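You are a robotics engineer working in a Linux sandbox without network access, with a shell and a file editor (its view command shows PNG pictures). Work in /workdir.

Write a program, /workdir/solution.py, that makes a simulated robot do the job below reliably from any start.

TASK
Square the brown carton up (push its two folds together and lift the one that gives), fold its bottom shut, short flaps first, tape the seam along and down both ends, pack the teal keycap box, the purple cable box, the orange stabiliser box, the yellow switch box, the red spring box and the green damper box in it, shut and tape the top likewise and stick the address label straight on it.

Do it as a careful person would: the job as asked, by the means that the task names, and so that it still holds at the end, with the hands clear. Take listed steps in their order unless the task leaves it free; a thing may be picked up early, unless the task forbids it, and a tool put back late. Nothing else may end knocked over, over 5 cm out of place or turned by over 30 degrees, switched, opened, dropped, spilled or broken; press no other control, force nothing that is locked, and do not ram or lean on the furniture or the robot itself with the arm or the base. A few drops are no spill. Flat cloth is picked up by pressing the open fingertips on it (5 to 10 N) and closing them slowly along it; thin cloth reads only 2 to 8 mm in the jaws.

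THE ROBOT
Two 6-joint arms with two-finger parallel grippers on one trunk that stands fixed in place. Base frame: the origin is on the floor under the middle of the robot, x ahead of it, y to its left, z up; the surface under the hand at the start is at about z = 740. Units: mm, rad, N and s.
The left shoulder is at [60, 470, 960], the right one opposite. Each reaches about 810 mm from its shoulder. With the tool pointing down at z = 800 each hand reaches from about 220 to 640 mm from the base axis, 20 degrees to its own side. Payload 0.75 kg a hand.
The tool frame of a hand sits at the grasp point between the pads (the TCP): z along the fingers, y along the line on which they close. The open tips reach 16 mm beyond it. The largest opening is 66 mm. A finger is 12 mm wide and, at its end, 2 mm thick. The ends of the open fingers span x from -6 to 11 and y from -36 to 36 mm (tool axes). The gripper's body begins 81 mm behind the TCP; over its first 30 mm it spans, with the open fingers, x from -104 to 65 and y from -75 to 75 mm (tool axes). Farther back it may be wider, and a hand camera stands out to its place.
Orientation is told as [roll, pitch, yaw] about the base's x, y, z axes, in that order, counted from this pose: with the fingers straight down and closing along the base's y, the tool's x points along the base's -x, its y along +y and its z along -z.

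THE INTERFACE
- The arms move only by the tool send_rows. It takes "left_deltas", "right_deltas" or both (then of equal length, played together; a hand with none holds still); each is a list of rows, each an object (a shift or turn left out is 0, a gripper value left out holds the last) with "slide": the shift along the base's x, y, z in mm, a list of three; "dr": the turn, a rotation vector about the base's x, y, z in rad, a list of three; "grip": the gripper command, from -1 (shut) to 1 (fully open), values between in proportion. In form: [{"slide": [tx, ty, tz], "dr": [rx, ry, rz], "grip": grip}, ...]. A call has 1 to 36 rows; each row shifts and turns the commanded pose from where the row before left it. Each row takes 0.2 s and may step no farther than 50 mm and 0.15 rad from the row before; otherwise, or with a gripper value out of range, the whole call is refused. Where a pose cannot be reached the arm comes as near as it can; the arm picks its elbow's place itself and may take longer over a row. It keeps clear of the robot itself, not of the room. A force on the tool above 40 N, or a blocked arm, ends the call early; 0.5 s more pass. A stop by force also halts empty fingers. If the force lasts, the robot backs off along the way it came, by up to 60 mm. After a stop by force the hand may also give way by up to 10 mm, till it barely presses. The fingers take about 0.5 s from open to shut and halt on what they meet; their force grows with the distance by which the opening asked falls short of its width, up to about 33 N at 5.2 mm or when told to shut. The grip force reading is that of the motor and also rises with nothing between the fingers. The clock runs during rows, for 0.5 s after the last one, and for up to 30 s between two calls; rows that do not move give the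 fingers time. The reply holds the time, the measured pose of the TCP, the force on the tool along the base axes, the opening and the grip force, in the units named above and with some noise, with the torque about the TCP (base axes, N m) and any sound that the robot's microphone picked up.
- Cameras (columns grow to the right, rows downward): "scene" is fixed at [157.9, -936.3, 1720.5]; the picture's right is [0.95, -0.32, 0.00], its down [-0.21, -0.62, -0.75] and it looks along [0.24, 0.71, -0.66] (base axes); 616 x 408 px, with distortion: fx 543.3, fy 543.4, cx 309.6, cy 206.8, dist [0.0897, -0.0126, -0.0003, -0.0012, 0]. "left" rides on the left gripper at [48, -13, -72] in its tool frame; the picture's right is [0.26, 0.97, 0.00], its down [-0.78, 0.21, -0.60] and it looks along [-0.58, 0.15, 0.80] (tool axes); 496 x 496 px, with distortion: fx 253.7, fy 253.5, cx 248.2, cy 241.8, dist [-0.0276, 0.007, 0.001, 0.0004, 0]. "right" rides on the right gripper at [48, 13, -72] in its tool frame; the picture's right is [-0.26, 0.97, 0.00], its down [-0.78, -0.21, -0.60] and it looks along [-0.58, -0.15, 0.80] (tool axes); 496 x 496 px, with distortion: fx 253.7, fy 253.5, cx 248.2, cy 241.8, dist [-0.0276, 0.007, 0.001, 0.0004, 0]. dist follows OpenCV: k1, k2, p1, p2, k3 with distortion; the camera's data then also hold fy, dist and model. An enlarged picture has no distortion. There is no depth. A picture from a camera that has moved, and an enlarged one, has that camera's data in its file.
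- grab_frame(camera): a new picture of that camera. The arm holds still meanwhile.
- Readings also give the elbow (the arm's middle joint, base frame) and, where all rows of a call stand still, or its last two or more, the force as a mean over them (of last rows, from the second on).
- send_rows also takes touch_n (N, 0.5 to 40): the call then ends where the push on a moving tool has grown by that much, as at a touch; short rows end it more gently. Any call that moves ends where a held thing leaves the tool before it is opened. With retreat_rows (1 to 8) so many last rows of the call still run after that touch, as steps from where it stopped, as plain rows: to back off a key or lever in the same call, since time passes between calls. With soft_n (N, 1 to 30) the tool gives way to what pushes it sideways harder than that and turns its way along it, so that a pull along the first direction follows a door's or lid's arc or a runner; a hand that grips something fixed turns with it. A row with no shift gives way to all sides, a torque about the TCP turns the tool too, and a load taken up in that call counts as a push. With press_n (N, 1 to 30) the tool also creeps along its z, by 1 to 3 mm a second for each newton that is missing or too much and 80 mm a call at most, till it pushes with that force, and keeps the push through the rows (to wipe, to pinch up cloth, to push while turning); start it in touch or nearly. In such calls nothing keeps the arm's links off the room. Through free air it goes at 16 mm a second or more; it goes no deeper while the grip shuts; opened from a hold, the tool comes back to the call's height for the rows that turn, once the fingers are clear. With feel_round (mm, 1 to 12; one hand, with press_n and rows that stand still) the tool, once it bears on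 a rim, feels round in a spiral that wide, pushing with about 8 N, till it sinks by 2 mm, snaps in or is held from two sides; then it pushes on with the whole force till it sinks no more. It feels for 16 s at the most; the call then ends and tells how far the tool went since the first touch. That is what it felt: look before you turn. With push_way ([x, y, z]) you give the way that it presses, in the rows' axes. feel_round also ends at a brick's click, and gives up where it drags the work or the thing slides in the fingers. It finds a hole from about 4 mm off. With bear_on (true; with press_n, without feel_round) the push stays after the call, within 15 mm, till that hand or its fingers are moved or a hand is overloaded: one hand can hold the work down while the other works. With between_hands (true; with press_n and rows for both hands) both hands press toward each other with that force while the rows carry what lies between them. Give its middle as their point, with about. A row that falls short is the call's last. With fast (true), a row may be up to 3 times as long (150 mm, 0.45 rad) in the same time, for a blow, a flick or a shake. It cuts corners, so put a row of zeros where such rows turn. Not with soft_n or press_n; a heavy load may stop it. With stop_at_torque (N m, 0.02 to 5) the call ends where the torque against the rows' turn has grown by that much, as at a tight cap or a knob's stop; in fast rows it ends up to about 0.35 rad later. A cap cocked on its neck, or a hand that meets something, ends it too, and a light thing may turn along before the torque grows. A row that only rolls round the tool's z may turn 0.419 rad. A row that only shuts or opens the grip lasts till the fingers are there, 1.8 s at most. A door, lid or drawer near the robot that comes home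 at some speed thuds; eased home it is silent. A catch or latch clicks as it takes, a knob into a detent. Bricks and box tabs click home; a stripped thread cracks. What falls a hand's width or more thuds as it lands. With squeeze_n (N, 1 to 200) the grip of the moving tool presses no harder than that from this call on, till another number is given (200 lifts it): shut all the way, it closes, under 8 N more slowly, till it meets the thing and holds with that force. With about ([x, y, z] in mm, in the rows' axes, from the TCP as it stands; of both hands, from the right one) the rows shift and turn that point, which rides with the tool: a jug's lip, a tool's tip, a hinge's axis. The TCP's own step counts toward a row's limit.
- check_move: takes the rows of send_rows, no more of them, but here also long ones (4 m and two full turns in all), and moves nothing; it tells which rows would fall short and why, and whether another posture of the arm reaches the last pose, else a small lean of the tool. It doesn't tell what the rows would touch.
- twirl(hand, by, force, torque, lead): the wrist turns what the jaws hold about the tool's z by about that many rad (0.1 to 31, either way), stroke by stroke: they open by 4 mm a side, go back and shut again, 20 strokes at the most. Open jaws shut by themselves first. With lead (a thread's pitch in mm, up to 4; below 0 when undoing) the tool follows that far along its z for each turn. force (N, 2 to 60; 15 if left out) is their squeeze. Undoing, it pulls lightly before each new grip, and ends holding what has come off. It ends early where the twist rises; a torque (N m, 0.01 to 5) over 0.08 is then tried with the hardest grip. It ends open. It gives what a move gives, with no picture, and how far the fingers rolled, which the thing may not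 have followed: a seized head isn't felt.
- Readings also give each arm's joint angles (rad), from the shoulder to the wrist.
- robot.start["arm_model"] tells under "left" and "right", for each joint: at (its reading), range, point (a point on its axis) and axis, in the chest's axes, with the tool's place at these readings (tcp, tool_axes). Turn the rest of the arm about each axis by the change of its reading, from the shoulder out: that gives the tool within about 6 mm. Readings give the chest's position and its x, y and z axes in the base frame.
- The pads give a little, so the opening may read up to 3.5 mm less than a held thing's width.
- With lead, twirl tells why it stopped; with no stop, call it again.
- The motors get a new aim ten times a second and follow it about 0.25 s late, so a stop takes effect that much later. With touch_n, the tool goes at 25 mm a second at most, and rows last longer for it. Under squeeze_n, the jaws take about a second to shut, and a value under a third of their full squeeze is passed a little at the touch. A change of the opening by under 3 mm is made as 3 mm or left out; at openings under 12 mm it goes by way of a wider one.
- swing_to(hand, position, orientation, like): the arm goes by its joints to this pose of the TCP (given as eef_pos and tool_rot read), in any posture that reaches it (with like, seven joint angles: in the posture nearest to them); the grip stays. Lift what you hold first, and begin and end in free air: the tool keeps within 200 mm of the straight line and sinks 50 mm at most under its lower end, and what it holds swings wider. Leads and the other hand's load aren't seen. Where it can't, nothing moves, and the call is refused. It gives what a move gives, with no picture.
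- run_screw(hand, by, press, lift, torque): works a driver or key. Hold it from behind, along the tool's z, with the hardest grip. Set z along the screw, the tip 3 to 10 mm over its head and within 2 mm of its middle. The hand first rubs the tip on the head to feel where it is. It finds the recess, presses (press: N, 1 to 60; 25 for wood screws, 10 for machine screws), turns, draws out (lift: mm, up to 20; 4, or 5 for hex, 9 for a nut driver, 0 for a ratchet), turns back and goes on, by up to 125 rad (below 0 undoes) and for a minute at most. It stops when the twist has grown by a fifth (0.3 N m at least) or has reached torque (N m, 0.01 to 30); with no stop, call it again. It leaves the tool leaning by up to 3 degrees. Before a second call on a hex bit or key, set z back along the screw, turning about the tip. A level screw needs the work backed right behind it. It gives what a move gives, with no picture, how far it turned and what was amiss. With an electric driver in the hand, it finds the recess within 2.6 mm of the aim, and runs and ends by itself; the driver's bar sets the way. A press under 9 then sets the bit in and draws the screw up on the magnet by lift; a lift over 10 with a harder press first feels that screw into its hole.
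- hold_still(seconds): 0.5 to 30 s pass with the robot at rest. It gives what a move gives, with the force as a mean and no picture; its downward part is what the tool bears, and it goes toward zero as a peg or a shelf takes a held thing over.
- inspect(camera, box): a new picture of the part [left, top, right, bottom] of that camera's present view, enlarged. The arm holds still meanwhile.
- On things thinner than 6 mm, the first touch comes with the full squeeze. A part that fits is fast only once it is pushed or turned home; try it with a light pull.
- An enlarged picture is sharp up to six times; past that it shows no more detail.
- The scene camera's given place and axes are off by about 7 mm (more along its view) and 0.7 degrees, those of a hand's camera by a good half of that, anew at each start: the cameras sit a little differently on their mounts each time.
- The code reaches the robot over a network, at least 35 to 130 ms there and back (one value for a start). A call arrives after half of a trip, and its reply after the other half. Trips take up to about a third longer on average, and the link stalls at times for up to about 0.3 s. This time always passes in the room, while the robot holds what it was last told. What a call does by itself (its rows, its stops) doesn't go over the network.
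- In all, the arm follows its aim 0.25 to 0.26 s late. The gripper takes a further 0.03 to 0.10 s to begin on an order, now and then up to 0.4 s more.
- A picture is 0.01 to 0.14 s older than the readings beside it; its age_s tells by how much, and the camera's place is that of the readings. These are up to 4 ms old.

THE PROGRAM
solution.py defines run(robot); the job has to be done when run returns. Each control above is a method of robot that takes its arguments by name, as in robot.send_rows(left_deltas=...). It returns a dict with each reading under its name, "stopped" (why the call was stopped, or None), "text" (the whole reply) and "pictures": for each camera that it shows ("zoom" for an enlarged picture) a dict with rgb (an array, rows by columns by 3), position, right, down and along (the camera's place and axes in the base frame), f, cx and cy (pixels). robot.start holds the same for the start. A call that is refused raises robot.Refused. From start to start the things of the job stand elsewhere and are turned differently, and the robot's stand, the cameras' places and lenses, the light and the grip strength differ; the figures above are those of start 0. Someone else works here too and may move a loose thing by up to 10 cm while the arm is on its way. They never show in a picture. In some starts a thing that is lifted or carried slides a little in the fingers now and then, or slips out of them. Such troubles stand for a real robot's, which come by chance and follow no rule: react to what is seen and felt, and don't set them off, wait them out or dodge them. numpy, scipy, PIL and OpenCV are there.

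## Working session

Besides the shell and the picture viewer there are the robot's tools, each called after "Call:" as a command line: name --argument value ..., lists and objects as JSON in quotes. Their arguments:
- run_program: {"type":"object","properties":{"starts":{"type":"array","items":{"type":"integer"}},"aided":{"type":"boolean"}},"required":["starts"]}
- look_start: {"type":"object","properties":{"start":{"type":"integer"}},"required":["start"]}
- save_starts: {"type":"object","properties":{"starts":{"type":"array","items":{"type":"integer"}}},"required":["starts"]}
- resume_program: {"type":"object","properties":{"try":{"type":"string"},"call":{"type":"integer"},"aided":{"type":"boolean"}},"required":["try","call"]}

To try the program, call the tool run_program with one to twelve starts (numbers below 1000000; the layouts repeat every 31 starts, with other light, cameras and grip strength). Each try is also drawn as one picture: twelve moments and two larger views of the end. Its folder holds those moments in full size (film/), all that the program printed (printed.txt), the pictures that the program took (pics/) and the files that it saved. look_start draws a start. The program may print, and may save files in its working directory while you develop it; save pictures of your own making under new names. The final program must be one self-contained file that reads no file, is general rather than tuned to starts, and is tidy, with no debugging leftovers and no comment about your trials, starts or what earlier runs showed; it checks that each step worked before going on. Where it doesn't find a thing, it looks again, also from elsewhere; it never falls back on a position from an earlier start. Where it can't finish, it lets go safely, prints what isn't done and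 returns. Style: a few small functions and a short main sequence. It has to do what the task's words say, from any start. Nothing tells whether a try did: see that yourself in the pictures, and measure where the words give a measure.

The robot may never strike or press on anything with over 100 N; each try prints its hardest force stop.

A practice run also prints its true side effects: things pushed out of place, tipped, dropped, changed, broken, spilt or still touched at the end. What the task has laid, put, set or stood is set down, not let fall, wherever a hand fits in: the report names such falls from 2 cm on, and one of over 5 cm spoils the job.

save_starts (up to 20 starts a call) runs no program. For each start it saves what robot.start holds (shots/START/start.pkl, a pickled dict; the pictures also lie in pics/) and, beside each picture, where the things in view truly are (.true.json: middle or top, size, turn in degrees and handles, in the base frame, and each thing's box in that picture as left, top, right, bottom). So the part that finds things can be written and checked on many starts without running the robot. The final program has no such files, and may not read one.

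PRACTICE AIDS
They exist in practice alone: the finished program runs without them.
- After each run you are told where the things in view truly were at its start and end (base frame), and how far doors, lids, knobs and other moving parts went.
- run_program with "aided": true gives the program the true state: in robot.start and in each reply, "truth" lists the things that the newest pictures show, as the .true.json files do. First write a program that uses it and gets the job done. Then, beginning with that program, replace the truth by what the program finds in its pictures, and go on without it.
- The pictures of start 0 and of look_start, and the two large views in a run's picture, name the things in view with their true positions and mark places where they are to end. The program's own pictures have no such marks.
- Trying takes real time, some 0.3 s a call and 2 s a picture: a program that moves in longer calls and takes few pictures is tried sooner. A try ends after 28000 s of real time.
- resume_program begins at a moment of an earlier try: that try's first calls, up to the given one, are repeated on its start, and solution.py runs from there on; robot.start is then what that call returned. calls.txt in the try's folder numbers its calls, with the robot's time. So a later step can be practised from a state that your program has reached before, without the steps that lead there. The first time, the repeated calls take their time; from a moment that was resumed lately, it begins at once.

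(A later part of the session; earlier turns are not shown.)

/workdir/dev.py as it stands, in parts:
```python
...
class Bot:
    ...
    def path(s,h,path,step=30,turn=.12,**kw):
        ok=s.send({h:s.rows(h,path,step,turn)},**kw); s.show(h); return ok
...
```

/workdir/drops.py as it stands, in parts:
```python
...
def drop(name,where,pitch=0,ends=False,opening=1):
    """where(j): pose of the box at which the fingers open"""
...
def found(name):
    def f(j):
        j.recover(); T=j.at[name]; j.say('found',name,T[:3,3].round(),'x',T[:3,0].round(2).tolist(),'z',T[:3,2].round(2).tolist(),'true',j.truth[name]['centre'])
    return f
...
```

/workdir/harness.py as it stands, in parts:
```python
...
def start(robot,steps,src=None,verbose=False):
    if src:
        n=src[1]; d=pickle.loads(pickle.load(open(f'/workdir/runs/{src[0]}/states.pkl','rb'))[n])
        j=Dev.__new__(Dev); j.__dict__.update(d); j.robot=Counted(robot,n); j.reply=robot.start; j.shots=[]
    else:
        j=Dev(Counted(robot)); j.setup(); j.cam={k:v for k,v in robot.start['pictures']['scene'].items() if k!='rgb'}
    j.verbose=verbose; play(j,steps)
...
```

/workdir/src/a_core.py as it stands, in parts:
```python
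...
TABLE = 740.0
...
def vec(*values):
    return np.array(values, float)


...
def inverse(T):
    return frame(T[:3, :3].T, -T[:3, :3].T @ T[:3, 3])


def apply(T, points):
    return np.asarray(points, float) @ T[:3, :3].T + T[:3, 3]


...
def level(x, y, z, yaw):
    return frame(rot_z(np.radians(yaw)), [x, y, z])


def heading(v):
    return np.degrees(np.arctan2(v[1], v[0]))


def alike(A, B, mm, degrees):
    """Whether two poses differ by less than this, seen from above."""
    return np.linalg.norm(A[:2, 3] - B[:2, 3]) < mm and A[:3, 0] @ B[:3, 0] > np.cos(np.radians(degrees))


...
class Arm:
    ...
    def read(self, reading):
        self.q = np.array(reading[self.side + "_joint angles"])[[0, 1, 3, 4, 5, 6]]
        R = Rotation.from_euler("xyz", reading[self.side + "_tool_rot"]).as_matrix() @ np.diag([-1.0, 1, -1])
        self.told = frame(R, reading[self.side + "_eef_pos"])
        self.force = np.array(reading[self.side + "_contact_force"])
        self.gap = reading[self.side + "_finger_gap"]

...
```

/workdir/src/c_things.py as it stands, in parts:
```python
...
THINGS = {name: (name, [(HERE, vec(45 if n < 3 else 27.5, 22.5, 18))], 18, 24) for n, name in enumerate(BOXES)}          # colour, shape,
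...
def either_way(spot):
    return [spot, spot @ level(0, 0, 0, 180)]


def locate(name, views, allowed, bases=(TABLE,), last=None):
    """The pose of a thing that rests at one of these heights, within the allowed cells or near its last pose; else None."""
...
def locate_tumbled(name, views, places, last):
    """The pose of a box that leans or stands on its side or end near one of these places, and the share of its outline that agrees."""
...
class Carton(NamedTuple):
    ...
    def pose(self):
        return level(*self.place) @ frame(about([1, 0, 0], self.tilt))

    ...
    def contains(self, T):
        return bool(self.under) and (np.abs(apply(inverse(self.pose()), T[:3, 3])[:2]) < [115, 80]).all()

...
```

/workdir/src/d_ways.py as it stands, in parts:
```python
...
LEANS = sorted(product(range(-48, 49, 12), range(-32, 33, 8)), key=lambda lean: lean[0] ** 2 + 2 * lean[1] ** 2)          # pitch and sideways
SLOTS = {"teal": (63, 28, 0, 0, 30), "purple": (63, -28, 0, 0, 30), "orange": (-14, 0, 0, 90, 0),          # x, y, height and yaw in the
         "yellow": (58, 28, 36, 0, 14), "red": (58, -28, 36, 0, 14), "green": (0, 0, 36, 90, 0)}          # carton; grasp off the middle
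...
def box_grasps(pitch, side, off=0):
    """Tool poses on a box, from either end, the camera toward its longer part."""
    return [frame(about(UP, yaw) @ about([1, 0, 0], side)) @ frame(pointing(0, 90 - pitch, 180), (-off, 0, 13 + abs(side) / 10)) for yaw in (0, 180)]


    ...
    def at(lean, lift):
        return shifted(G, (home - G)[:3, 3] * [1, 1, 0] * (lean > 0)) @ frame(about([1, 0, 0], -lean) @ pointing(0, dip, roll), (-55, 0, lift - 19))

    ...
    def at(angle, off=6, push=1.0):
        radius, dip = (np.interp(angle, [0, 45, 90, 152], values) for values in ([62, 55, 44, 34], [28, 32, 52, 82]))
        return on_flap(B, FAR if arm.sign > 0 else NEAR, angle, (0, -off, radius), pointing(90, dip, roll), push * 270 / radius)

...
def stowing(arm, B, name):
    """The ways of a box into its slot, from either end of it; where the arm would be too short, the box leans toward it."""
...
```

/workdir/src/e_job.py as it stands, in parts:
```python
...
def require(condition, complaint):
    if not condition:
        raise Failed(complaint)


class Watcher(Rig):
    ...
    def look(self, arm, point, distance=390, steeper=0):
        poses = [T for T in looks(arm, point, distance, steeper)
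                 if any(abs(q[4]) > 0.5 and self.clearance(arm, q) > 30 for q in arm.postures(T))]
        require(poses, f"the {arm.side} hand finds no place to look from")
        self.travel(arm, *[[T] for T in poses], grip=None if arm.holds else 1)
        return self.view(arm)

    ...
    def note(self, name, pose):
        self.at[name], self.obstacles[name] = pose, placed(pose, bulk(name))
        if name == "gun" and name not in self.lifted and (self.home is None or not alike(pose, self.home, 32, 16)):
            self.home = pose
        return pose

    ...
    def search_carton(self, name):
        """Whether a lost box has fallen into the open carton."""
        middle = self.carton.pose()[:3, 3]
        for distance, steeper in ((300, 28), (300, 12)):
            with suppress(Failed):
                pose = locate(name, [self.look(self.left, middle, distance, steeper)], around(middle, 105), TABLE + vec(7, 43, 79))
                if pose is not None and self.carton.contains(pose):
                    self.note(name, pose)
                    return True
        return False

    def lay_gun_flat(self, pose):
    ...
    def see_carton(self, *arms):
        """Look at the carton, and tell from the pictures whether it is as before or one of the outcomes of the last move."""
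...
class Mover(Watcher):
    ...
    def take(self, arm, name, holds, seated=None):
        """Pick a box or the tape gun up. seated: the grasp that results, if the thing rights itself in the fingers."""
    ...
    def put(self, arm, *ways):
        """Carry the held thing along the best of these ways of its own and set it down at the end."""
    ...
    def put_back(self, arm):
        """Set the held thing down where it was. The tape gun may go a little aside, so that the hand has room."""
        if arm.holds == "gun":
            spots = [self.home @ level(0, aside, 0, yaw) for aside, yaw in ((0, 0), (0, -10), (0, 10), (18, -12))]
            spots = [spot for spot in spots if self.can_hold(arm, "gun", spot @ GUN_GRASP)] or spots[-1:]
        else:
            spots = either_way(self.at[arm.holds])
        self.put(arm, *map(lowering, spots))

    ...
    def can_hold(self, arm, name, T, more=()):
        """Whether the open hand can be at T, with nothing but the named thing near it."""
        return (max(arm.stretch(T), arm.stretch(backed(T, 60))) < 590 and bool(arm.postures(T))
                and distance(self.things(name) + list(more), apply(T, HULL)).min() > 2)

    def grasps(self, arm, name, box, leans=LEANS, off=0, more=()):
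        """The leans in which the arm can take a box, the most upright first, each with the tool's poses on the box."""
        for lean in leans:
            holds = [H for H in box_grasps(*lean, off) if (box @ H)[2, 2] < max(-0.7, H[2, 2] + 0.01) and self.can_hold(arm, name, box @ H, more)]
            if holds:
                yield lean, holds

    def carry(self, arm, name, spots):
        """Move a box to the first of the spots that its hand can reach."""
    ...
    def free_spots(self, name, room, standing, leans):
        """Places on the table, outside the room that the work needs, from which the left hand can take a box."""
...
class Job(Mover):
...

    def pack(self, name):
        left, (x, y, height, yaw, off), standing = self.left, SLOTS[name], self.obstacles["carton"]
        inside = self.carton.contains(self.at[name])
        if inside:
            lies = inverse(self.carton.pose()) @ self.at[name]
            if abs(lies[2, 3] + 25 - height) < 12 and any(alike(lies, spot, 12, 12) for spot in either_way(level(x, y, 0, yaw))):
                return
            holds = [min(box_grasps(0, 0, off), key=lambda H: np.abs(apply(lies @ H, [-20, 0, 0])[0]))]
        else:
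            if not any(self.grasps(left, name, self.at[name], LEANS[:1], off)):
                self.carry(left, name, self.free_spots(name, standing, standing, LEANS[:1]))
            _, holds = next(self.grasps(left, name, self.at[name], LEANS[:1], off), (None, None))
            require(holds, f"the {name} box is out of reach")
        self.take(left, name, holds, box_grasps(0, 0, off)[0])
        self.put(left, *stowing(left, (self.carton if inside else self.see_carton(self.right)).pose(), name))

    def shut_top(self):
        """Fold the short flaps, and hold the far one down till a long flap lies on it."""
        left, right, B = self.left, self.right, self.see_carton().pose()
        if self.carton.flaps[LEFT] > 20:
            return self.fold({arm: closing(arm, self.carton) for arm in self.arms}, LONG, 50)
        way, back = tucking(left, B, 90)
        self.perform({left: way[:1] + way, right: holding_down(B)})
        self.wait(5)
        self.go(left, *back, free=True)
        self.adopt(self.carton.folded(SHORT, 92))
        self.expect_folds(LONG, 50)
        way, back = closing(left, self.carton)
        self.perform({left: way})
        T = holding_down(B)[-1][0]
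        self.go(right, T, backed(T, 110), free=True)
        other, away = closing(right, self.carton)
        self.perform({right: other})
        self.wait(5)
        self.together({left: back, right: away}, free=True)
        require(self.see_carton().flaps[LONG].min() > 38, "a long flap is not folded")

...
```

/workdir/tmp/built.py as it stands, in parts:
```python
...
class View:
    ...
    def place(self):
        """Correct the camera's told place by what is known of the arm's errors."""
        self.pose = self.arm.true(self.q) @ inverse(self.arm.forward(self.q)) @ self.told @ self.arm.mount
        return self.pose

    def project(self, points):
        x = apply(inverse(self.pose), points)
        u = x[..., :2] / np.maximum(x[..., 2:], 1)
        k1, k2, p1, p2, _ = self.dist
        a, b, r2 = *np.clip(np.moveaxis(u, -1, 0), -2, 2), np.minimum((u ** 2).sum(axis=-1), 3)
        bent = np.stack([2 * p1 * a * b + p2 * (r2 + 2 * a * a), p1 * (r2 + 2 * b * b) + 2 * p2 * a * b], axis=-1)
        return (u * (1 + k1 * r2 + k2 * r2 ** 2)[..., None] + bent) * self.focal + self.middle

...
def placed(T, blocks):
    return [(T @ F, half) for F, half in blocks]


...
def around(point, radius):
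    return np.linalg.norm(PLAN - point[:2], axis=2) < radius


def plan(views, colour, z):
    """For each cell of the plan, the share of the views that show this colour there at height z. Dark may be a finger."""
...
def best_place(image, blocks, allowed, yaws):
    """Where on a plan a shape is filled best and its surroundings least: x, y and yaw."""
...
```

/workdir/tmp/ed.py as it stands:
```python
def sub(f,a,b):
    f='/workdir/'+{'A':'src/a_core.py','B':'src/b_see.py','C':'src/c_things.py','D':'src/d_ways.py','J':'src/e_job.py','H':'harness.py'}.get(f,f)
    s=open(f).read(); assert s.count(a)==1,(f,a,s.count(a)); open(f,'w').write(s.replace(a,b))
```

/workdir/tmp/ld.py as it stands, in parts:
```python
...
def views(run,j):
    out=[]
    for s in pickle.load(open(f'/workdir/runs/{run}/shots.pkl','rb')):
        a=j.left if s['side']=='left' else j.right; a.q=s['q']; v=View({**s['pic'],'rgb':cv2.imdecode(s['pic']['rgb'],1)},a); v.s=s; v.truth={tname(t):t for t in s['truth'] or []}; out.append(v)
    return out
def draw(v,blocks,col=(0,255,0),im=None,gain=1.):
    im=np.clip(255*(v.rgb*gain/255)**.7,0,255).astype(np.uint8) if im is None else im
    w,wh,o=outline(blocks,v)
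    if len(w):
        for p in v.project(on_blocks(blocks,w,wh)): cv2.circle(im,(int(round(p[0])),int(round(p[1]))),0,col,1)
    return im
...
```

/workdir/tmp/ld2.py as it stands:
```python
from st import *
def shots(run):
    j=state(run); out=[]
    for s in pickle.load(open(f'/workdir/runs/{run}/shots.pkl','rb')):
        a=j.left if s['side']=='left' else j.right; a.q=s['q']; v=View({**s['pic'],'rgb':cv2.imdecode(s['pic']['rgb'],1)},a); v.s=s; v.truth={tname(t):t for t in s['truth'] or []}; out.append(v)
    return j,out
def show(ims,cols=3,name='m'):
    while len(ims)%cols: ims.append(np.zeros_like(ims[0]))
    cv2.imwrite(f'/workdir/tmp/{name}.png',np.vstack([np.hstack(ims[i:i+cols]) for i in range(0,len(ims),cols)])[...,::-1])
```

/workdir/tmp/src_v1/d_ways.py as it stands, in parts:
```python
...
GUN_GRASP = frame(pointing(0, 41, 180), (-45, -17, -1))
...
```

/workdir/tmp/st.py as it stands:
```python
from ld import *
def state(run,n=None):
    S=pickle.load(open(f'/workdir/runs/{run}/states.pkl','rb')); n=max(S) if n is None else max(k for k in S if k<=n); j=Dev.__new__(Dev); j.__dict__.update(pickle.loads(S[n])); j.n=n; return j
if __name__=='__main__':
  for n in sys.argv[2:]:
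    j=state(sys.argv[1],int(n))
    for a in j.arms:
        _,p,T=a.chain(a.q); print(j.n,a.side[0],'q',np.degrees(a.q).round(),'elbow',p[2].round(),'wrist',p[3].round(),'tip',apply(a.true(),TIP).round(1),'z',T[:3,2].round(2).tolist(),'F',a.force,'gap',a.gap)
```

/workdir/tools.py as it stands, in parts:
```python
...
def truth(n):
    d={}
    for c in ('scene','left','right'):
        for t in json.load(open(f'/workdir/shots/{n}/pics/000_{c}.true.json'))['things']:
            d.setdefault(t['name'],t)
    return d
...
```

Call:
resume_program --try "108_start21" --call 259 --aided true

```text
start 21: the program ran to its end; ended at 990 s after 178 calls; force stops 0; side effects: post stabilisers was dropped, not set down; picture: runs/109_start21/film.png
truly, at the start (base frame, mm): brown carton middle [431.0, 34.0, 742.0], turned -114.0 degrees; teal keycap box middle [334.0, 281.0, 758.0], turned -134.0 degrees; brown carton inside top [392.0, 51.0, 823.0], turned -114.0 degrees; purple cable box middle [583.0, 243.0, 758.0], turned 82.0 degrees; orange stabiliser box middle [474.0, 230.0, 758.0], turned -111.0 degrees; yellow switch box middle [364.0, 417.0, 758.0], turned -176.0 degrees; red spring box middle [509.0, 340.0, 758.0], turned -77.0 degrees; green damper box middle [444.0, 418.0, 758.0], turned -8.0 degrees; address label middle [602.0, -470.0, 815.0], turned -95.0 degrees; brown carton back bottom flap middle [285.0, -77.0, 751.0], turned to 0.0 degrees (shut 90.0, open 0.0); brown carton right bottom flap middle [275.0, -111.0, 745.0], turned to -0.0 degrees (shut 90.0, open 0.0); brown carton back wall middle [367.0, -112.0, 751.0], turned to 178.0 degrees (shut 90.0, open 0.0); brown carton front bottom flap middle [350.0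, 70.0, 742.0], turned to 0.0 degrees (shut 90.0, open 0.0); brown carton right wall middle [353.0, -145.0, 745.0], turned to 2.0 degrees (shut 90.0, open 0.0); brown carton left bottom flap middle [367.0, 100.0, 748.0], turned to 0.0 degrees (shut 90.0, open 0.0); brown carton left wall middle [445.0, 66.0, 748.0], turned to 2.0 degrees (shut 90.0, open 0.0)
truly, at the end (base frame, mm): brown carton middle [306.0, -93.0, 790.0], turned 162.0 degrees; teal keycap box middle [404.0, 5.0, 765.0], turned -22.0 degrees; brown carton inside top [332.0, -15.0, 748.0], turned 162.0 degrees; purple cable box middle [382.0, -57.0, 765.0], turned -20.0 degrees; orange stabiliser box middle [337.0, 15.0, 786.0], turned -125.0 degrees; yellow switch box middle [364.0, 417.0, 758.0], turned -176.0 degrees; red spring box middle [509.0, 341.0, 758.0], turned -77.0 degrees; green damper box middle [444.0, 418.0, 758.0], turned -8.0 degrees; address label middle [602.0, -470.0, 815.0], turned -95.0 degrees; brown carton back top flap middle [363.0, 97.0, 861.0], turned to -56.4 degrees (shut 90.0, open 0.0); brown carton right top flap middle [217.0, 23.0, 875.0], turned to -1.5 degrees (shut 90.0, open 0.0); brown carton back wall middle [352.0, 65.0, 790.0], turned to 92.4 degrees (shut 90.0, open 0.0); brown carton right wall middle [218.0, 23.0, 790.0], turned to 87.6 degrees (shut 90.0, open 0.0); brown carton front top flap middle [296.0, -124.0, 861.0], turned to -55.0 degrees (shut 90.0, open 0.0); brown carton back bottom flap middle [339.0, 26.0, 742.0], turned to 90.0 degrees (shut 90.0, open 0.0); brown carton right bottom flap middle [257.0, 12.0, 746.0], turned to 89.8 degrees (shut 90.0, open 0.0)
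truly, parts that move: brown carton back bottom flap turns from 90 (shut) to 0 (open) degrees: 0 at the start, 0 to 90.1 on the way, 90 at the end; brown carton right bottom flap turns from 90 (shut) to 0 (open) degrees: -0 at the start, -0 to 89.9 on the way, 89.8 at the end; brown carton back wall turns from 90 (shut) to 0 (open) degrees: 178 at the start, 92.4 to 178 on the way, 92.4 at the end; brown carton front bottom flap turns from 90 (shut) to 0 (open) degrees: 0 at the start, 0 to 90.2 on the way, 90.1 at the end; brown carton right wall turns from 90 (shut) to 0 (open) degrees: 2 at the start, 2 to 87.6 on the way, 87.6 at the end; brown carton left bottom flap turns from 90 (shut) to 0 (open) degrees: 0 at the start, 0 to 89.9 on the way, 89.8 at the end; brown carton left wall turns from 90 (shut) to 0 (open) degrees: 2 at the start, 2 to 87.6 on the way, 87.6 at the end; brown carton right top flap turns from 90 (shut) to 0 (open) degrees: -0 at the start, -1.5 to 1.3 on the way, -1.5 at the end
  >> 422 left hand out of reach, approached as far as the arm can: row 1 (row 1: the arm would meet the robot's body; short by 16.0 mm and 
  979    >> 423 left hand out of reach, approached as far as the arm can: row 1 (row 1: the arm would meet the robot's body; short by 21.0 mm and 
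  980    >> 424 left hand out of reach, approached as far as the arm can: row 1 (row 1: the arm would meet the robot's body; short by 20.0 mm and 
  980    >> 425 left hand out of reach, approached as far as the arm can: row 1 (row 1: the arm would meet the robot's body; short by 17.0 mm and 
  981    >> 426 left hand out of reach, approached as far as the arm can: row 1 (row 1: the arm would meet the robot's body; short by 14.0 mm and 
  982    >> 427 left hand out of reach, approached as far as the arm can: row 1 (row 1: the arm would meet the robot's body; short by 13.0 mm and 
  983    >> 428 left hand out of reach, approached as far as the arm can: row 1 (row 1: the arm would meet the robot's body; short by 14.0 mm and 
  984    >> 429 left hand out of reach, approached as far as the arm can: row 1 (row 1: the arm would meet the robot's body; short by 16.0 mm and 
  985    >> 430 left hand out of reach, approached as far as the arm can: row 1 (row 1: the arm would meet the robot's body; short by 22.0 mm and 
  985 MISHAP at call 430 approach:160 < take:172 < pack:524 < <lambda>:611
Mishap: the left arm did not get to its place
  985 GAVE UP pack the orange box
  985    >> 431 left hand out of reach, approached as far as the arm can: row 1 (row 1: the arm would meet the robot's body; short by 15.0 mm and 
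  986    >> 432 left hand out of reach, approached as far as the arm can: row 1 (row 1: the arm would meet the robot's body; short by 14.0 mm and 
  987    >> 433 left hand out of reach, approached as far as the arm can: row 1 (row 1: the arm would meet the robot's body; short by 15.0 mm and 
  988    >> 434 left hand out of reach, approached as far as the arm can: row 1 (row 1: the arm would meet the robot's body; short by 18.0 mm and 
  989    >> 435 left hand out of reach, approached as far as the arm can: row 1 (row 1: the arm would meet the robot's body; short by 23.0 mm and 
  990    >> 436 left hand out of reach, approached as far as the arm can: row 1 (row 1: the arm would meet the robot's body; short by 24.0 mm and 
  990    >> 437 left hand out of reach, approached as far as the arm can: row 1 (row 1: the arm would meet the robot's body; short by 30.0 mm and
```

```bash
cd /workdir && grep -v "out of reach" runs/109_start21/printed.txt | cut -c1-200 | head -50; grep -c "out of reach" runs/109_start21/printed.txt; grep -m3 "out of reach" runs/109_start21/printed.txt
```

```text
  677   carton [370.  -3. 792. -15.] skew 92 [-58.   0. -57.   0.] [0.74] | err [-0.14  4.64  2.51] [ 0.01 -0.1   0.43] skew 87 bt-56 ft-55 rb89
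  694 found purple [526. 386. 793.] x [-0.0, 1.0, 0.0] z [0.0, 0.0, 1.0] true [528.0, 381.0, 794.0]
  709   carton [370.  -3. 790. -14.] skew 92 [-55.  -0. -52.  -1.] [0.94] | err [ 0.19  4.61 -0.19] [0.04 0.03 0.54] skew 88 bt-56 ft-55
  724 == 12 pack the purple box done at call 285
  724   peek end [374.  -9. 790.] yaw -15 tilt 0 skew 88 bb90 bt-56 ft-55 t [ 62  40 -25] -6 p [ 60 -25 -25] -1
  751    >> 298 heard: thud
  754 dropped orange [377.0, 20.0, 786.0] call 300
  763   carton [373.  -5. 792. -14.] skew 92 [-57.  -0. -55.  -0.] [0.77] | err [-0.77  4.7   1.59] [-0.01 -0.09  0.46] skew 88 bt-56 ft-55 rb89
  769 found orange [376.  24. 787.] x [0.52, 0.8, 0.31] z [-0.77, 0.28, 0.58] true [377.0, 20.0, 786.0]
  782 MISHAP at call 310 require:15 < recheck:110 < approach:162 < take:172 < pack:524 < <lambda>:611
Mishap: the orange thing is gone
  791   carton [344. -12. 793. -23.] skew 92 [-56.   1. -57.  -2.] [0.19, 0.68] | err [-0.55  3.88  3.17] [-0.   -0.1   0.44] skew 87 bt-56 ft-55 rb89 rt-1
  811 MISHAP at call 320 require:15 < recheck:110 < approach:162 < take:172 < pack:524 < <lambda>:611
Mishap: the orange thing is gone
  820   carton [345. -13. 794. -23.] skew 92 [-55.   2. -58.  -1.] [0.68] | err [-0.14  3.34  3.78] [ 0.   -0.08  0.53] skew 88 bt-56 ft-55 rb89 rt-1
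  840 MISHAP at call 330 require:15 < recheck:110 < approach:162 < take:172 < pack:524 < <lambda>:611
Mishap: the orange thing is gone
  849   carton [345. -14. 795. -24.] skew 92 [-56.   3. -58.   1.] [0.66] | err [-0.51  2.49  5.07] [ 0.01 -0.08  0.51] skew 88 bt-56 ft-55 rb89 rt1
  856   note orange [354.  22. 810.] err [ 4.57  7.13 23.73] -0.6
  866 MISHAP at call 340 require:15 < recheck:110 < approach:162 < take:172 < pack:524 < <lambda>:611
Mishap: the orange thing is gone
  874   carton [334.  -5. 795. -24.] skew 93 [-55.   2. -59.   1.] [0.7] | err [-1.61  2.82  5.57] [-0.01 -0.11  0.31] skew 87 bt-56 ft-55 rb89 rt0
  877   note orange [323.  19. 866.] err [-17.22  -4.73  80.39] 35.0
  915 MISHAP at call 370 approach:160 < take:172 < pack:524 < <lambda>:611
Mishap: the left arm did not get to its place
  926   carton [333.  -4. 796. -24.] skew 92 [-55.   1. -59.   1.] [0.76] | err [-2.5   3.81  5.83] [-0.01 -0.11 -0.02] skew 87 bt-56 ft-55 rb89 rt0
  949 MISHAP at call 398 approach:160 < take:172 < pack:524 < <lambda>:611
Mishap: the left arm did not get to its place
  962   carton [333. -11. 795. -19.] skew 93 [-55.   3. -59.   2.] [0.76] | err [0.39 2.33 5.42] [ 0.01 -0.07  0.61] skew 88 bt-56 ft-55 rb89 rt1
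  985 MISHAP at call 430 approach:160 < take:172 < pack:524 < <lambda>:611
Mishap: the left arm did not get to its place
  985 GAVE UP pack the orange box
80
  865    >> 338 left hand out of reach, approached as far as the arm can: row 27 (row 27: the arm would meet the robot's body; short by 7.0 mm and
  898    >> 350 left hand out of reach, approached as far as the arm can: row 9 (row 9: the arm would meet the robot's body; short by 23.0 mm and 
  898    >> 351 left hand out of reach, approached as far as the arm can: row 1 (row 1: the arm would meet the robot's body; short by 23.0 mm and 
```

View /workdir/runs/109_start21/film.png

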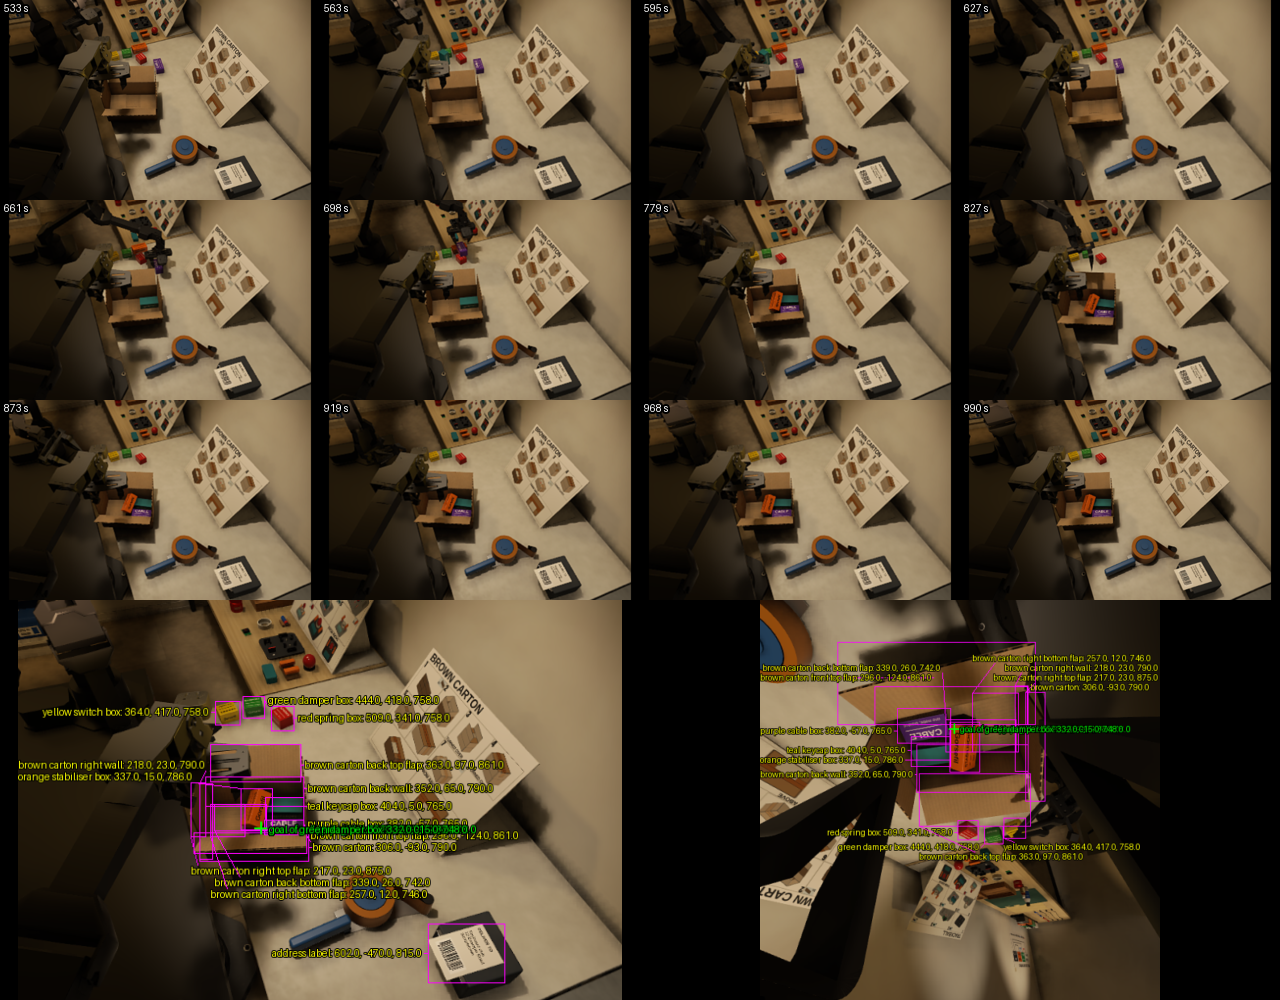

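```bash
cd /workdir/tmp && python3 - <<'E'
from ed import sub
sub('J','''            if abs(lies[2, 3] + 25 - height) < 12 and any(alike(lies, spot, 12, 12) for spot in either_way(level(x, y, 0, yaw))):
                return
            holds = [min(box_grasps(0, 0, off), key=lambda H: np.abs(apply(lies @ H, [-20, 0, 0])[0]))]
''','''            if abs(lies[2, 3] + 25 - height) < 12 and any(alike(lies, spot, 12, 12) for spot in either_way(level(x, y, 0, yaw))):
                return
            from_above = level(*lies[:3, 3], heading(lies[:3, 0])) @ np.array(box_grasps(0, 0, off))
            holds = [inverse(lies) @ min(from_above, key=lambda T: abs(apply(T, [-20, 0, 0])[0]))]
''')
sub('J','''        require(alike(pose, before, 18, 11.5), f"the {name} thing has been moved")
''','''        require(alike(pose, before, 18, 11.5) and pose[:3, 2] @ before[:3, 2] > 0.97, f"the {name} thing has been moved")
''')
E
cat > /workdir/solution.py <<'E'
import sys; sys.path.insert(0,'/workdir')
from drops import *
def lean(name,other):
    return drop(name,lambda j:[j.at[other]@level(0,s*(THINGS[name][1][0][1][0]+14),39,y) for s in (1,-1) for y in (90,-90)])
def run(robot):
    start(robot,[found('orange'),13,peek,lean('yellow','red'),found('yellow'),14,peek],src=('109_start21',300))
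E
```

```text
(no output)
```

Call:
resume_program --try "109_start21" --call 300 --aided true

```text
start 21: the program ran to its end; ended at 917 s after 59 calls; force stops 1, the hardest at 40 N; side effects: post carton right is still touched; picture: runs/110_start21/film.png
truly, at the start (base frame, mm): brown carton middle [431.0, 34.0, 742.0], turned -114.0 degrees; teal keycap box middle [334.0, 281.0, 758.0], turned -134.0 degrees; brown carton inside top [392.0, 51.0, 823.0], turned -114.0 degrees; purple cable box middle [583.0, 243.0, 758.0], turned 82.0 degrees; orange stabiliser box middle [474.0, 230.0, 758.0], turned -111.0 degrees; yellow switch box middle [364.0, 417.0, 758.0], turned -176.0 degrees; red spring box middle [509.0, 340.0, 758.0], turned -77.0 degrees; green damper box middle [444.0, 418.0, 758.0], turned -8.0 degrees; address label middle [602.0, -470.0, 815.0], turned -95.0 degrees; brown carton back bottom flap middle [285.0, -77.0, 751.0], turned to 0.0 degrees (shut 90.0, open 0.0); brown carton right bottom flap middle [275.0, -111.0, 745.0], turned to -0.0 degrees (shut 90.0, open 0.0); brown carton back wall middle [367.0, -112.0, 751.0], turned to 178.0 degrees (shut 90.0, open 0.0); brown carton front bottom flap middle [350.0, 70.0, 742.0], turned to 0.0 degrees (shut 90.0, open 0.0); brown carton right wall middle [353.0, -145.0, 745.0], turned to 2.0 degrees (shut 90.0, open 0.0); brown carton left bottom flap middle [367.0, 100.0, 748.0], turned to 0.0 degrees (shut 90.0, open 0.0); brown carton left wall middle [445.0, 66.0, 748.0], turned to 2.0 degrees (shut 90.0, open 0.0)
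truly, at the end (base frame, mm): brown carton middle [286.0, -81.0, 790.0], turned 162.0 degrees; teal keycap box middle [376.0, 15.0, 765.0], turned -26.0 degrees; brown carton inside top [311.0, -3.0, 748.0], turned 162.0 degrees; purple cable box middle [356.0, -52.0, 765.0], turned -23.0 degrees; orange stabiliser box middle [395.0, 4.0, 806.0], turned 69.0 degrees; yellow switch box middle [364.0, 417.0, 758.0], turned -176.0 degrees; red spring box middle [509.0, 341.0, 758.0], turned -77.0 degrees; green damper box middle [444.0, 418.0, 758.0], turned -8.0 degrees; address label middle [602.0, -470.0, 815.0], turned -95.0 degrees; brown carton left top flap middle [419.0, -38.0, 875.0], turned to -0.0 degrees (shut 90.0, open 0.0); brown carton back top flap middle [341.0, 109.0, 861.0], turned to -55.8 degrees (shut 90.0, open 0.0); brown carton left wall middle [419.0, -38.0, 790.0], turned to 87.6 degrees (shut 90.0, open 0.0); brown carton right top flap middle [231.0, 25.0, 855.0], turned to 60.0 degrees (shut 90.0, open 0.0); brown carton front top flap middle [275.0, -112.0, 861.0], turned to -56.1 degrees (shut 90.0, open 0.0); brown carton back wall middle [331.0, 77.0, 790.0], turned to 92.4 degrees (shut 90.0, open 0.0); brown carton left bottom flap middle [380.0, -27.0, 746.0], turned to 89.7 degrees (shut 90.0, open 0.0)
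truly, parts that move: brown carton back bottom flap turns from 90 (shut) to 0 (open) degrees: 0 at the start, 0 to 90 on the way, 90 at the end; brown carton right bottom flap turns from 90 (shut) to 0 (open) degrees: -0 at the start, -0 to 89.9 on the way, 89.7 at the end; brown carton back wall turns from 90 (shut) to 0 (open) degrees: 178 at the start, 92.4 to 178 on the way, 92.4 at the end; brown carton front bottom flap turns from 90 (shut) to 0 (open) degrees: 0 at the start, 0 to 90.1 on the way, 89.9 at the end; brown carton right wall turns from 90 (shut) to 0 (open) degrees: 2 at the start, 2 to 87.6 on the way, 87.6 at the end; brown carton left bottom flap turns from 90 (shut) to 0 (open) degrees: 0 at the start, 0 to 89.9 on the way, 89.7 at the end; brown carton left wall turns from 90 (shut) to 0 (open) degrees: 2 at the start, 2 to 87.6 on the way, 87.6 at the end; brown carton front top flap turns from 90 (shut) to 0 (open) degrees: -55.3 at the start, -56.2 to -55.3 on the way, -56.1 at the end
  763   carton [373.  -4. 791. -14.] skew 92 [-56.  -1. -56.  -0.] [0.78] | err [-0.6   5.4   1.49] [-0.01 -0.09  0.33] skew 88 bt-56 ft-55 rb89
  769   note orange [372.  36. 863.] err [-1.71 12.84 77.4 ] -32.0
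  769 found orange [372.  36. 863.] x [0.0, -0.01, 1.0] z [-0.85, 0.53, 0.01] true [377.0, 20.0, 786.0]
  777 MISHAP at call 309 require:15 < recheck:110 < approach:162 < take:172 < pack:525 < <lambda>:612
Mishap: the orange thing is gone
  785   carton [373.  -4. 792. -14.] skew 92 [-56.  -0. -57.  -0.] [0.8] | err [-1.26  5.37  2.28] [-0.01 -0.07  0.41] skew 88 bt-56 ft-55 rb89
  818   seat orange [-2. -1. -1.] [  0. -16.  -0.]
  824 MISHAP at call 329 require:15 < put:192 < pack:526 < <lambda>:612
Mishap: the orange box does not go into its place
  838    >> 332 stopped in row 35 (left hand): the force on the tool passed its limit at 40 N (the readings are from after the stop); the commande
  838 MISHAP at call 332 put:184 < put_back:206 < let_go:232 < recover:277
Mishap: stopped in row 35 (left hand): the force on the tool passed its limit at 40 N (the readings are from after the stop)
  847    >> 337 stopped in row 7 (left hand): the held thing left the tool; the commanded pose is now the measured one
  847 MISHAP at call 337 put:190 < put_back:206 < let_go:232 < recover:277
Mishap: stopped in row 7 (left hand): the held thing left the tool
  852 MISHAP at call 340 require:15 < put:185 < put_back:206 < let_go:232 < recover:277
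Mishap: the orange thing slipped
  862   carton [310.   1. 793. -18.] skew 93 [-56.   0. -58.   0.] [0.3, 0.87] | err [-1.32  3.34  3.26] [-0.08  0.04  0.07] skew 88 bb90 bt-55 ft-56 rt60
  869   note orange [391.  12. 822.] err [-0.63  4.86 16.47] 5.7
  884 MISHAP at call 350 require:15 < recheck:110 < approach:162 < take:172 < pack:525 < <lambda>:612
Mishap: the orange thing is gone
  895   carton [312.   2. 792. -18.] skew 92 [-57.   1. -56.   1.] [0.65] | err [0.43 4.55 2.08] [ 0.01 -0.07  0.3 ] skew 88 bt-55 ft-56 rb89 rt60
  901   note orange [391.  13. 824.] err [-0.98  5.93 18.46] 6.2
  917 MISHAP at call 359 require:15 < recheck:110 < approach:162 < take:172 < pack:525 < <lambda>:612
Mishap: the orange thing is gone
  917 GAVE UP pack the orange box
```

```bash
cd /workdir/tmp && python3 - <<'E'
from ed import sub
sub('J','''        middle = self.carton.pose()[:3, 3]
        for distance, steeper in ((300, 28), (300, 12)):
            with suppress(Failed):
                pose = locate(name, [self.look(self.left, middle, distance, steeper)], around(middle, 105), TABLE + vec(7, 43, 79))
                if pose is not None and self.carton.contains(pose):
                    self.note(name, pose)
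                    return True
        return False
''','''        middle, views = self.carton.pose()[:3, 3], []
        for steeper in (28, 12):
            with suppress(Failed):
                views.append(self.look(self.left, middle, 300, steeper))
        pose = locate(name, views, around(middle, 105), TABLE + vec(7, 43, 79)) if views else None
        return pose is not None and self.carton.contains(pose) and self.note(name, pose) is not None
''')
sub('J','''        """Set the held thing down where it was. The tape gun may go a little aside, so that the hand has room."""
        if arm.holds == "gun":
            spots = [self.home @ level(0, aside, 0, yaw) for aside, yaw in ((0, 0), (0, -10), (0, 10), (18, -12))]
            spots = [spot for spot in spots if self.can_hold(arm, "gun", spot @ GUN_GRASP)] or spots[-1:]
        else:
            spots = either_way(self.at[arm.holds])
''','''        """Set the held thing down where it lay on the table, else on a free place. The gun may go aside, so that the hand has room."""
        spot, standing = self.at[arm.holds], self.obstacles["carton"]
        if arm.holds == "gun":
            spots = [self.home @ level(0, aside, 0, yaw) for aside, yaw in ((0, 0), (0, -10), (0, 10), (18, -12))]
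            spots = [spot for spot in spots if self.can_hold(arm, "gun", spot @ GUN_GRASP)] or spots[-1:]
        elif self.carton.contains(spot) or spot[2, 3] > TABLE + 33:
            spots = either_way(next(self.free_spots(arm.holds, standing, standing, LEANS[:1]), spot))
        else:
            spots = either_way(spot)
''')
s=open('/workdir/src/e_job.py').read()
a=s.index('    def pack(self, name):'); b=s.index('    def shut_top')
s=s[:a]+'''    def pack(self, name):
        """Set a box into its slot. One that has fallen into the carton elsewhere is first taken out again."""
        left, (x, y, height, yaw, off), standing = self.left, SLOTS[name], self.obstacles["carton"]
        if self.carton.contains(self.at[name]):
            lies = inverse(self.carton.pose()) @ self.at[name]
            if abs(lies[2, 3] + 25 - height) < 12 and any(alike(lies, spot, 12, 12) for spot in either_way(level(x, y, 0, yaw))):
                return
            from_above = level(*lies[:3, 3], heading(lies[:3, 0])) @ np.array(box_grasps(0, 0, off))
            hold = inverse(lies) @ min(from_above, key=lambda T: abs(apply(T, [-20, 0, 0])[0]))
            self.take(left, name, [hold], box_grasps(0, 0, off)[0])
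            self.put_back(left)
        if not any(self.grasps(left, name, self.at[name], LEANS[:1], off)):
            self.carry(left, name, self.free_spots(name, standing, standing, LEANS[:1]))
        _, holds = next(self.grasps(left, name, self.at[name], LEANS[:1], off), (None, None))
        require(holds, f"the {name} box is out of reach")
        self.take(left, name, holds, box_grasps(0, 0, off)[0])
        self.put(left, *stowing(left, self.see_carton(self.right).pose(), name))

'''+s[b:]
open('/workdir/src/e_job.py','w').write(s)
E
grep -n "def search_carton" -A10 ../src/e_job.py
```

```text
86:    def search_carton(self, name):
87-        """Whether a lost box has fallen into the open carton."""
88-        middle, views = self.carton.pose()[:3, 3], []
89-        for steeper in (28, 12):
90-            with suppress(Failed):
91-                views.append(self.look(self.left, middle, 300, steeper))
92-        pose = locate(name, views, around(middle, 105), TABLE + vec(7, 43, 79)) if views else None
93-        return pose is not None and self.carton.contains(pose) and self.note(name, pose) is not None
94-
95-    def lay_gun_flat(self, pose):
96-        """Right the tape gun after a fall has left it on its edge."""
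```

Call:
resume_program --try "109_start21" --call 300 --aided true

```text
start 21: the program ran to its end; ended at 943 s after 95 calls; force stops 0; side effects: none; picture: runs/111_start21/film.png
truly, at the start (base frame, mm): brown carton middle [431.0, 34.0, 742.0], turned -114.0 degrees; teal keycap box middle [334.0, 281.0, 758.0], turned -134.0 degrees; brown carton inside top [392.0, 51.0, 823.0], turned -114.0 degrees; purple cable box middle [583.0, 243.0, 758.0], turned 82.0 degrees; orange stabiliser box middle [474.0, 230.0, 758.0], turned -111.0 degrees; yellow switch box middle [364.0, 417.0, 758.0], turned -176.0 degrees; red spring box middle [509.0, 340.0, 758.0], turned -77.0 degrees; green damper box middle [444.0, 418.0, 758.0], turned -8.0 degrees; address label middle [602.0, -470.0, 815.0], turned -95.0 degrees; brown carton back bottom flap middle [285.0, -77.0, 751.0], turned to 0.0 degrees (shut 90.0, open 0.0); brown carton right bottom flap middle [275.0, -111.0, 745.0], turned to -0.0 degrees (shut 90.0, open 0.0); brown carton back wall middle [367.0, -112.0, 751.0], turned to 178.0 degrees (shut 90.0, open 0.0); brown carton front bottom flap middle [350.0, 70.0, 742.0], turned to 0.0 degrees (shut 90.0, open 0.0); brown carton right wall middle [353.0, -145.0, 745.0], turned to 2.0 degrees (shut 90.0, open 0.0); brown carton left bottom flap middle [367.0, 100.0, 748.0], turned to 0.0 degrees (shut 90.0, open 0.0); brown carton left wall middle [445.0, 66.0, 748.0], turned to 2.0 degrees (shut 90.0, open 0.0)
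truly, at the end (base frame, mm): brown carton middle [357.0, -79.0, 790.0], turned 165.0 degrees; teal keycap box middle [449.0, 24.0, 765.0], turned -21.0 degrees; brown carton inside top [378.0, 0.0, 748.0], turned 165.0 degrees; purple cable box middle [435.0, -42.0, 765.0], turned -17.0 degrees; orange stabiliser box middle [369.0, 9.0, 766.0], turned -105.0 degrees; yellow switch box middle [452.0, 14.0, 811.0], turned 173.0 degrees; red spring box middle [509.0, 341.0, 758.0], turned -77.0 degrees; green damper box middle [444.0, 418.0, 758.0], turned -8.0 degrees; address label middle [602.0, -470.0, 815.0], turned -95.0 degrees; brown carton left top flap middle [488.0, -29.0, 875.0], turned to 0.0 degrees (shut 90.0, open 0.0); brown carton back top flap middle [402.0, 114.0, 861.0], turned to -56.0 degrees (shut 90.0, open 0.0); brown carton back wall middle [393.0, 81.0, 790.0], turned to 92.4 degrees (shut 90.0, open 0.0); brown carton left wall middle [488.0, -29.0, 790.0], turned to 87.6 degrees (shut 90.0, open 0.0); brown carton front top flap middle [349.0, -111.0, 861.0], turned to -55.2 degrees (shut 90.0, open 0.0); brown carton right top flap middle [262.0, 31.0, 875.0], turned to -0.0 degrees (shut 90.0, open 0.0); brown carton left bottom flap middle [448.0, -20.0, 745.0], turned to 89.8 degrees (shut 90.0, open 0.0)
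truly, parts that move: brown carton back bottom flap turns from 90 (shut) to 0 (open) degrees: 0 at the start, 0 to 90 on the way, 90 at the end; brown carton right bottom flap turns from 90 (shut) to 0 (open) degrees: -0 at the start, -0 to 89.8 on the way, 89.8 at the end; brown carton back wall turns from 90 (shut) to 0 (open) degrees: 178 at the start, 92.4 to 178 on the way, 92.4 at the end; brown carton front bottom flap turns from 90 (shut) to 0 (open) degrees: 0 at the start, 0 to 90.1 on the way, 90.1 at the end; brown carton right wall turns from 90 (shut) to 0 (open) degrees: 2 at the start, 2 to 87.6 on the way, 87.6 at the end; brown carton left bottom flap turns from 90 (shut) to 0 (open) degrees: 0 at the start, 0 to 89.8 on the way, 89.8 at the end; brown carton left wall turns from 90 (shut) to 0 (open) degrees: 2 at the start, 2 to 87.6 on the way, 87.6 at the end; brown carton left top flap turns from 90 (shut) to 0 (open) degrees: 0 at the start, 0 to 0 on the way, 0 at the end
  763   carton [373.  -4. 791. -14.] skew 92 [-56.  -0. -56.  -0.] [0.82] | err [-0.65  5.07  1.43] [-0.01 -0.09  0.5 ] skew 88 bt-56 ft-55 rb89
  771 found orange [376.  24. 785.] x [0.53, 0.8, 0.27] z [-0.73, 0.27, 0.63] true [377.0, 20.0, 786.0]
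  789    >> 317 stopped in row 3 (left hand): the held thing left the tool; the commanded pose is now the measured one
  789 MISHAP at call 317 take:177 < pack:521 < <lambda>:614
Mishap: stopped in row 3 (left hand): the held thing left the tool
  799   seat orange [0. 0. 0.] [0. 0. 0.]
  816   carton [376.   0. 792. -14.] skew 92 [-57.   0. -56.  -0.] [0.82] | err [-0.98  4.42  2.14] [ 0.01 -0.11  0.58] skew 88 bt-56 ft-55 rb89
  834   carton [376.   1. 790. -14.] skew 92 [-55.  -1. -52.  -0.] [0.96] | err [-0.64  4.94  0.26] [ 0.   -0.03  0.42] skew 88 bt-56 ft-55
  838   seat orange [-1.  4. 13.] [-0. -0.  0.]
  847 == 13 pack the orange box done at call 345
  847   peek end [377.  -5. 790.] yaw -15 tilt 0 skew 88 bt-56 ft-55 t [ 61  41 -25] -6 p [ 66 -26 -25] -3 o [-11   6 -24] 0
  870 dropped yellow [585.0, 357.0, 767.0] call 359
  875   carton [376.   0. 791. -14.] skew 92 [-56.  -0. -56.  -0.] [0.77] | err [-0.64  5.26  1.42] [ 0.01 -0.11  0.68] skew 87 bt-56 ft-55 rb89
  895   note yellow [590. 362. 764.] err [ 8.72  1.21 -3.31] -5.5
  895 found yellow [590. 362. 764.] x [0.99, 0.11, 0.0] z [0.0, 0.0, 1.0] true [585.0, 357.0, 767.0]
  899   note yellow [587. 366. 751.] err [  5.89   5.43 -16.31] -0.1
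  899 MISHAP at call 373 require:15 < recheck:110 < approach:160 < take:170 < pack:527 < <lambda>:614
Mishap: the yellow thing has been moved
  905   carton [376.  -0. 792. -14.] skew 92 [-57.   0. -57.  -0.] [0.83] | err [-0.84  4.82  2.34] [ 0.01 -0.11  0.65] skew 87 bt-56 ft-55 rb89
  911   note yellow [577. 369. 751.] err [ -4.84   9.   -15.72] 0.9
  913   note yellow [579. 368. 758.] err [-2.41  7.29 -9.41] 0.5
  922   carton [377.   1. 790. -14.] skew 92 [-55.  -0. -53.  -0.] [0.95]
  934   seat yellow [ -3.   3. -13.] [ 0. -1. -1.]
  942 == 14 pack the yellow box done at call 394
  942   peek end [379.   0. 790.] yaw -15 tilt 0 skew 88 bt-56 ft-55 lb89 t [ 62  41 -25] -6 p [ 65 -26 -25] -2 o [-12   6 -24] 0 y [67 32 21] 7
  942 END
```

```bash
cd /workdir/tmp && cat > t4.py <<'E'
from ld2 import *
j,V=shots('111_start21'); ims=[]
for v in V:
    if v.s['t']<872 or v.s['t']>915 or 'yellow' not in v.truth or v.arm.side!='left': continue
    c=np.array(v.truth['yellow']['centre']); blocks=THINGS['yellow'][1]
    x,y,yaw=best_place(plan([v],'yellow',TABLE+24),blocks,around(c,130),range(0,360,6))
    fits=[fit(lambda p:placed(level(*p),blocks),'yellow',[v],(x,y,758,yaw+m),[10,10,3,12],(14,8,4,2)) for m in (0,60,120)]
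    p,share,length=max(fits,key=lambda f:f[1]*f[2])
    T,b=locate_tumbled('yellow',[v],[(x,y,758,yaw)],None)
    print(int(v.s['t']),'d %d'%np.linalg.norm(c-v.pose[:3,3]),p.round(),'%.2f %d'%(share,length),'|',T[:3,3].round(),T[:3,0].round(2).tolist(),T[:3,2].round(2).tolist(),'%.2f'%b,c)
    im=draw(v,placed(T,blocks),(255,0,0),draw(v,placed(level(*p),blocks))); u=v.project(c).astype(int); k=int(60*253/np.linalg.norm(c-v.pose[:3,3]))
    ims.append(cv2.resize(cv2.getRectSubPix(im,(2*k,2*k),tuple(map(float,u))),(300,300)))
show(ims,4)
E
python3 t4.py
```

```text
873 d 526 [456. 344. 758. 354.] 0.00 0 | [456. 344. 768.] [0.9, -0.09, -0.42] [0.42, -0.04, 0.91] 0.00 [585. 357. 767.]
881 d 490 [576. 366. 760. 285.] 0.33 8 | [583. 363. 766.] [0.02, 0.02, -1.0] [-0.98, -0.21, -0.02] 0.00 [585. 357. 767.]
884 d 437 [552. 328. 758. 270.] 0.00 0 | [544. 340. 769.] [0.03, -0.04, -1.0] [-1.0, -0.01, -0.03] 0.00 [585. 357. 767.]
891 d 526 [583. 359. 759. 181.] 0.58 14 | [593. 362. 765.] [-1.0, 0.07, -0.0] [0.02, 0.28, 0.96] 0.00 [585. 357. 767.]
894 d 437 [590. 362. 762. 185.] 0.96 27 | [582. 362. 768.] [0.08, 0.02, -1.0] [-0.97, -0.21, -0.08] 0.00 [585. 357. 767.]
898 d 147 [588. 366. 750. 282.] 0.80 66 | [583. 363. 767.] [-0.0, 0.0, -1.0] [-0.98, -0.21, 0.0] 1.00 [585. 357. 767.]
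903 d 528 [456. 344. 758. 354.] 0.00 0 | [456. 344. 768.] [0.9, -0.09, -0.42] [0.42, -0.04, 0.91] 0.00 [585. 357. 767.]
911 d 134 [577. 369. 752. 283.] 1.00 90 | [577. 369. 753.] [0.21, -0.98, -0.05] [-0.01, -0.05, 1.0] 1.00 [585. 357. 767.]
913 d 112 [579. 368. 758. 282.] 1.00 115 | [582. 363. 768.] [-0.0, 0.02, -1.0] [-0.98, -0.22, 0.0] 1.00 [585. 357. 767.]
```

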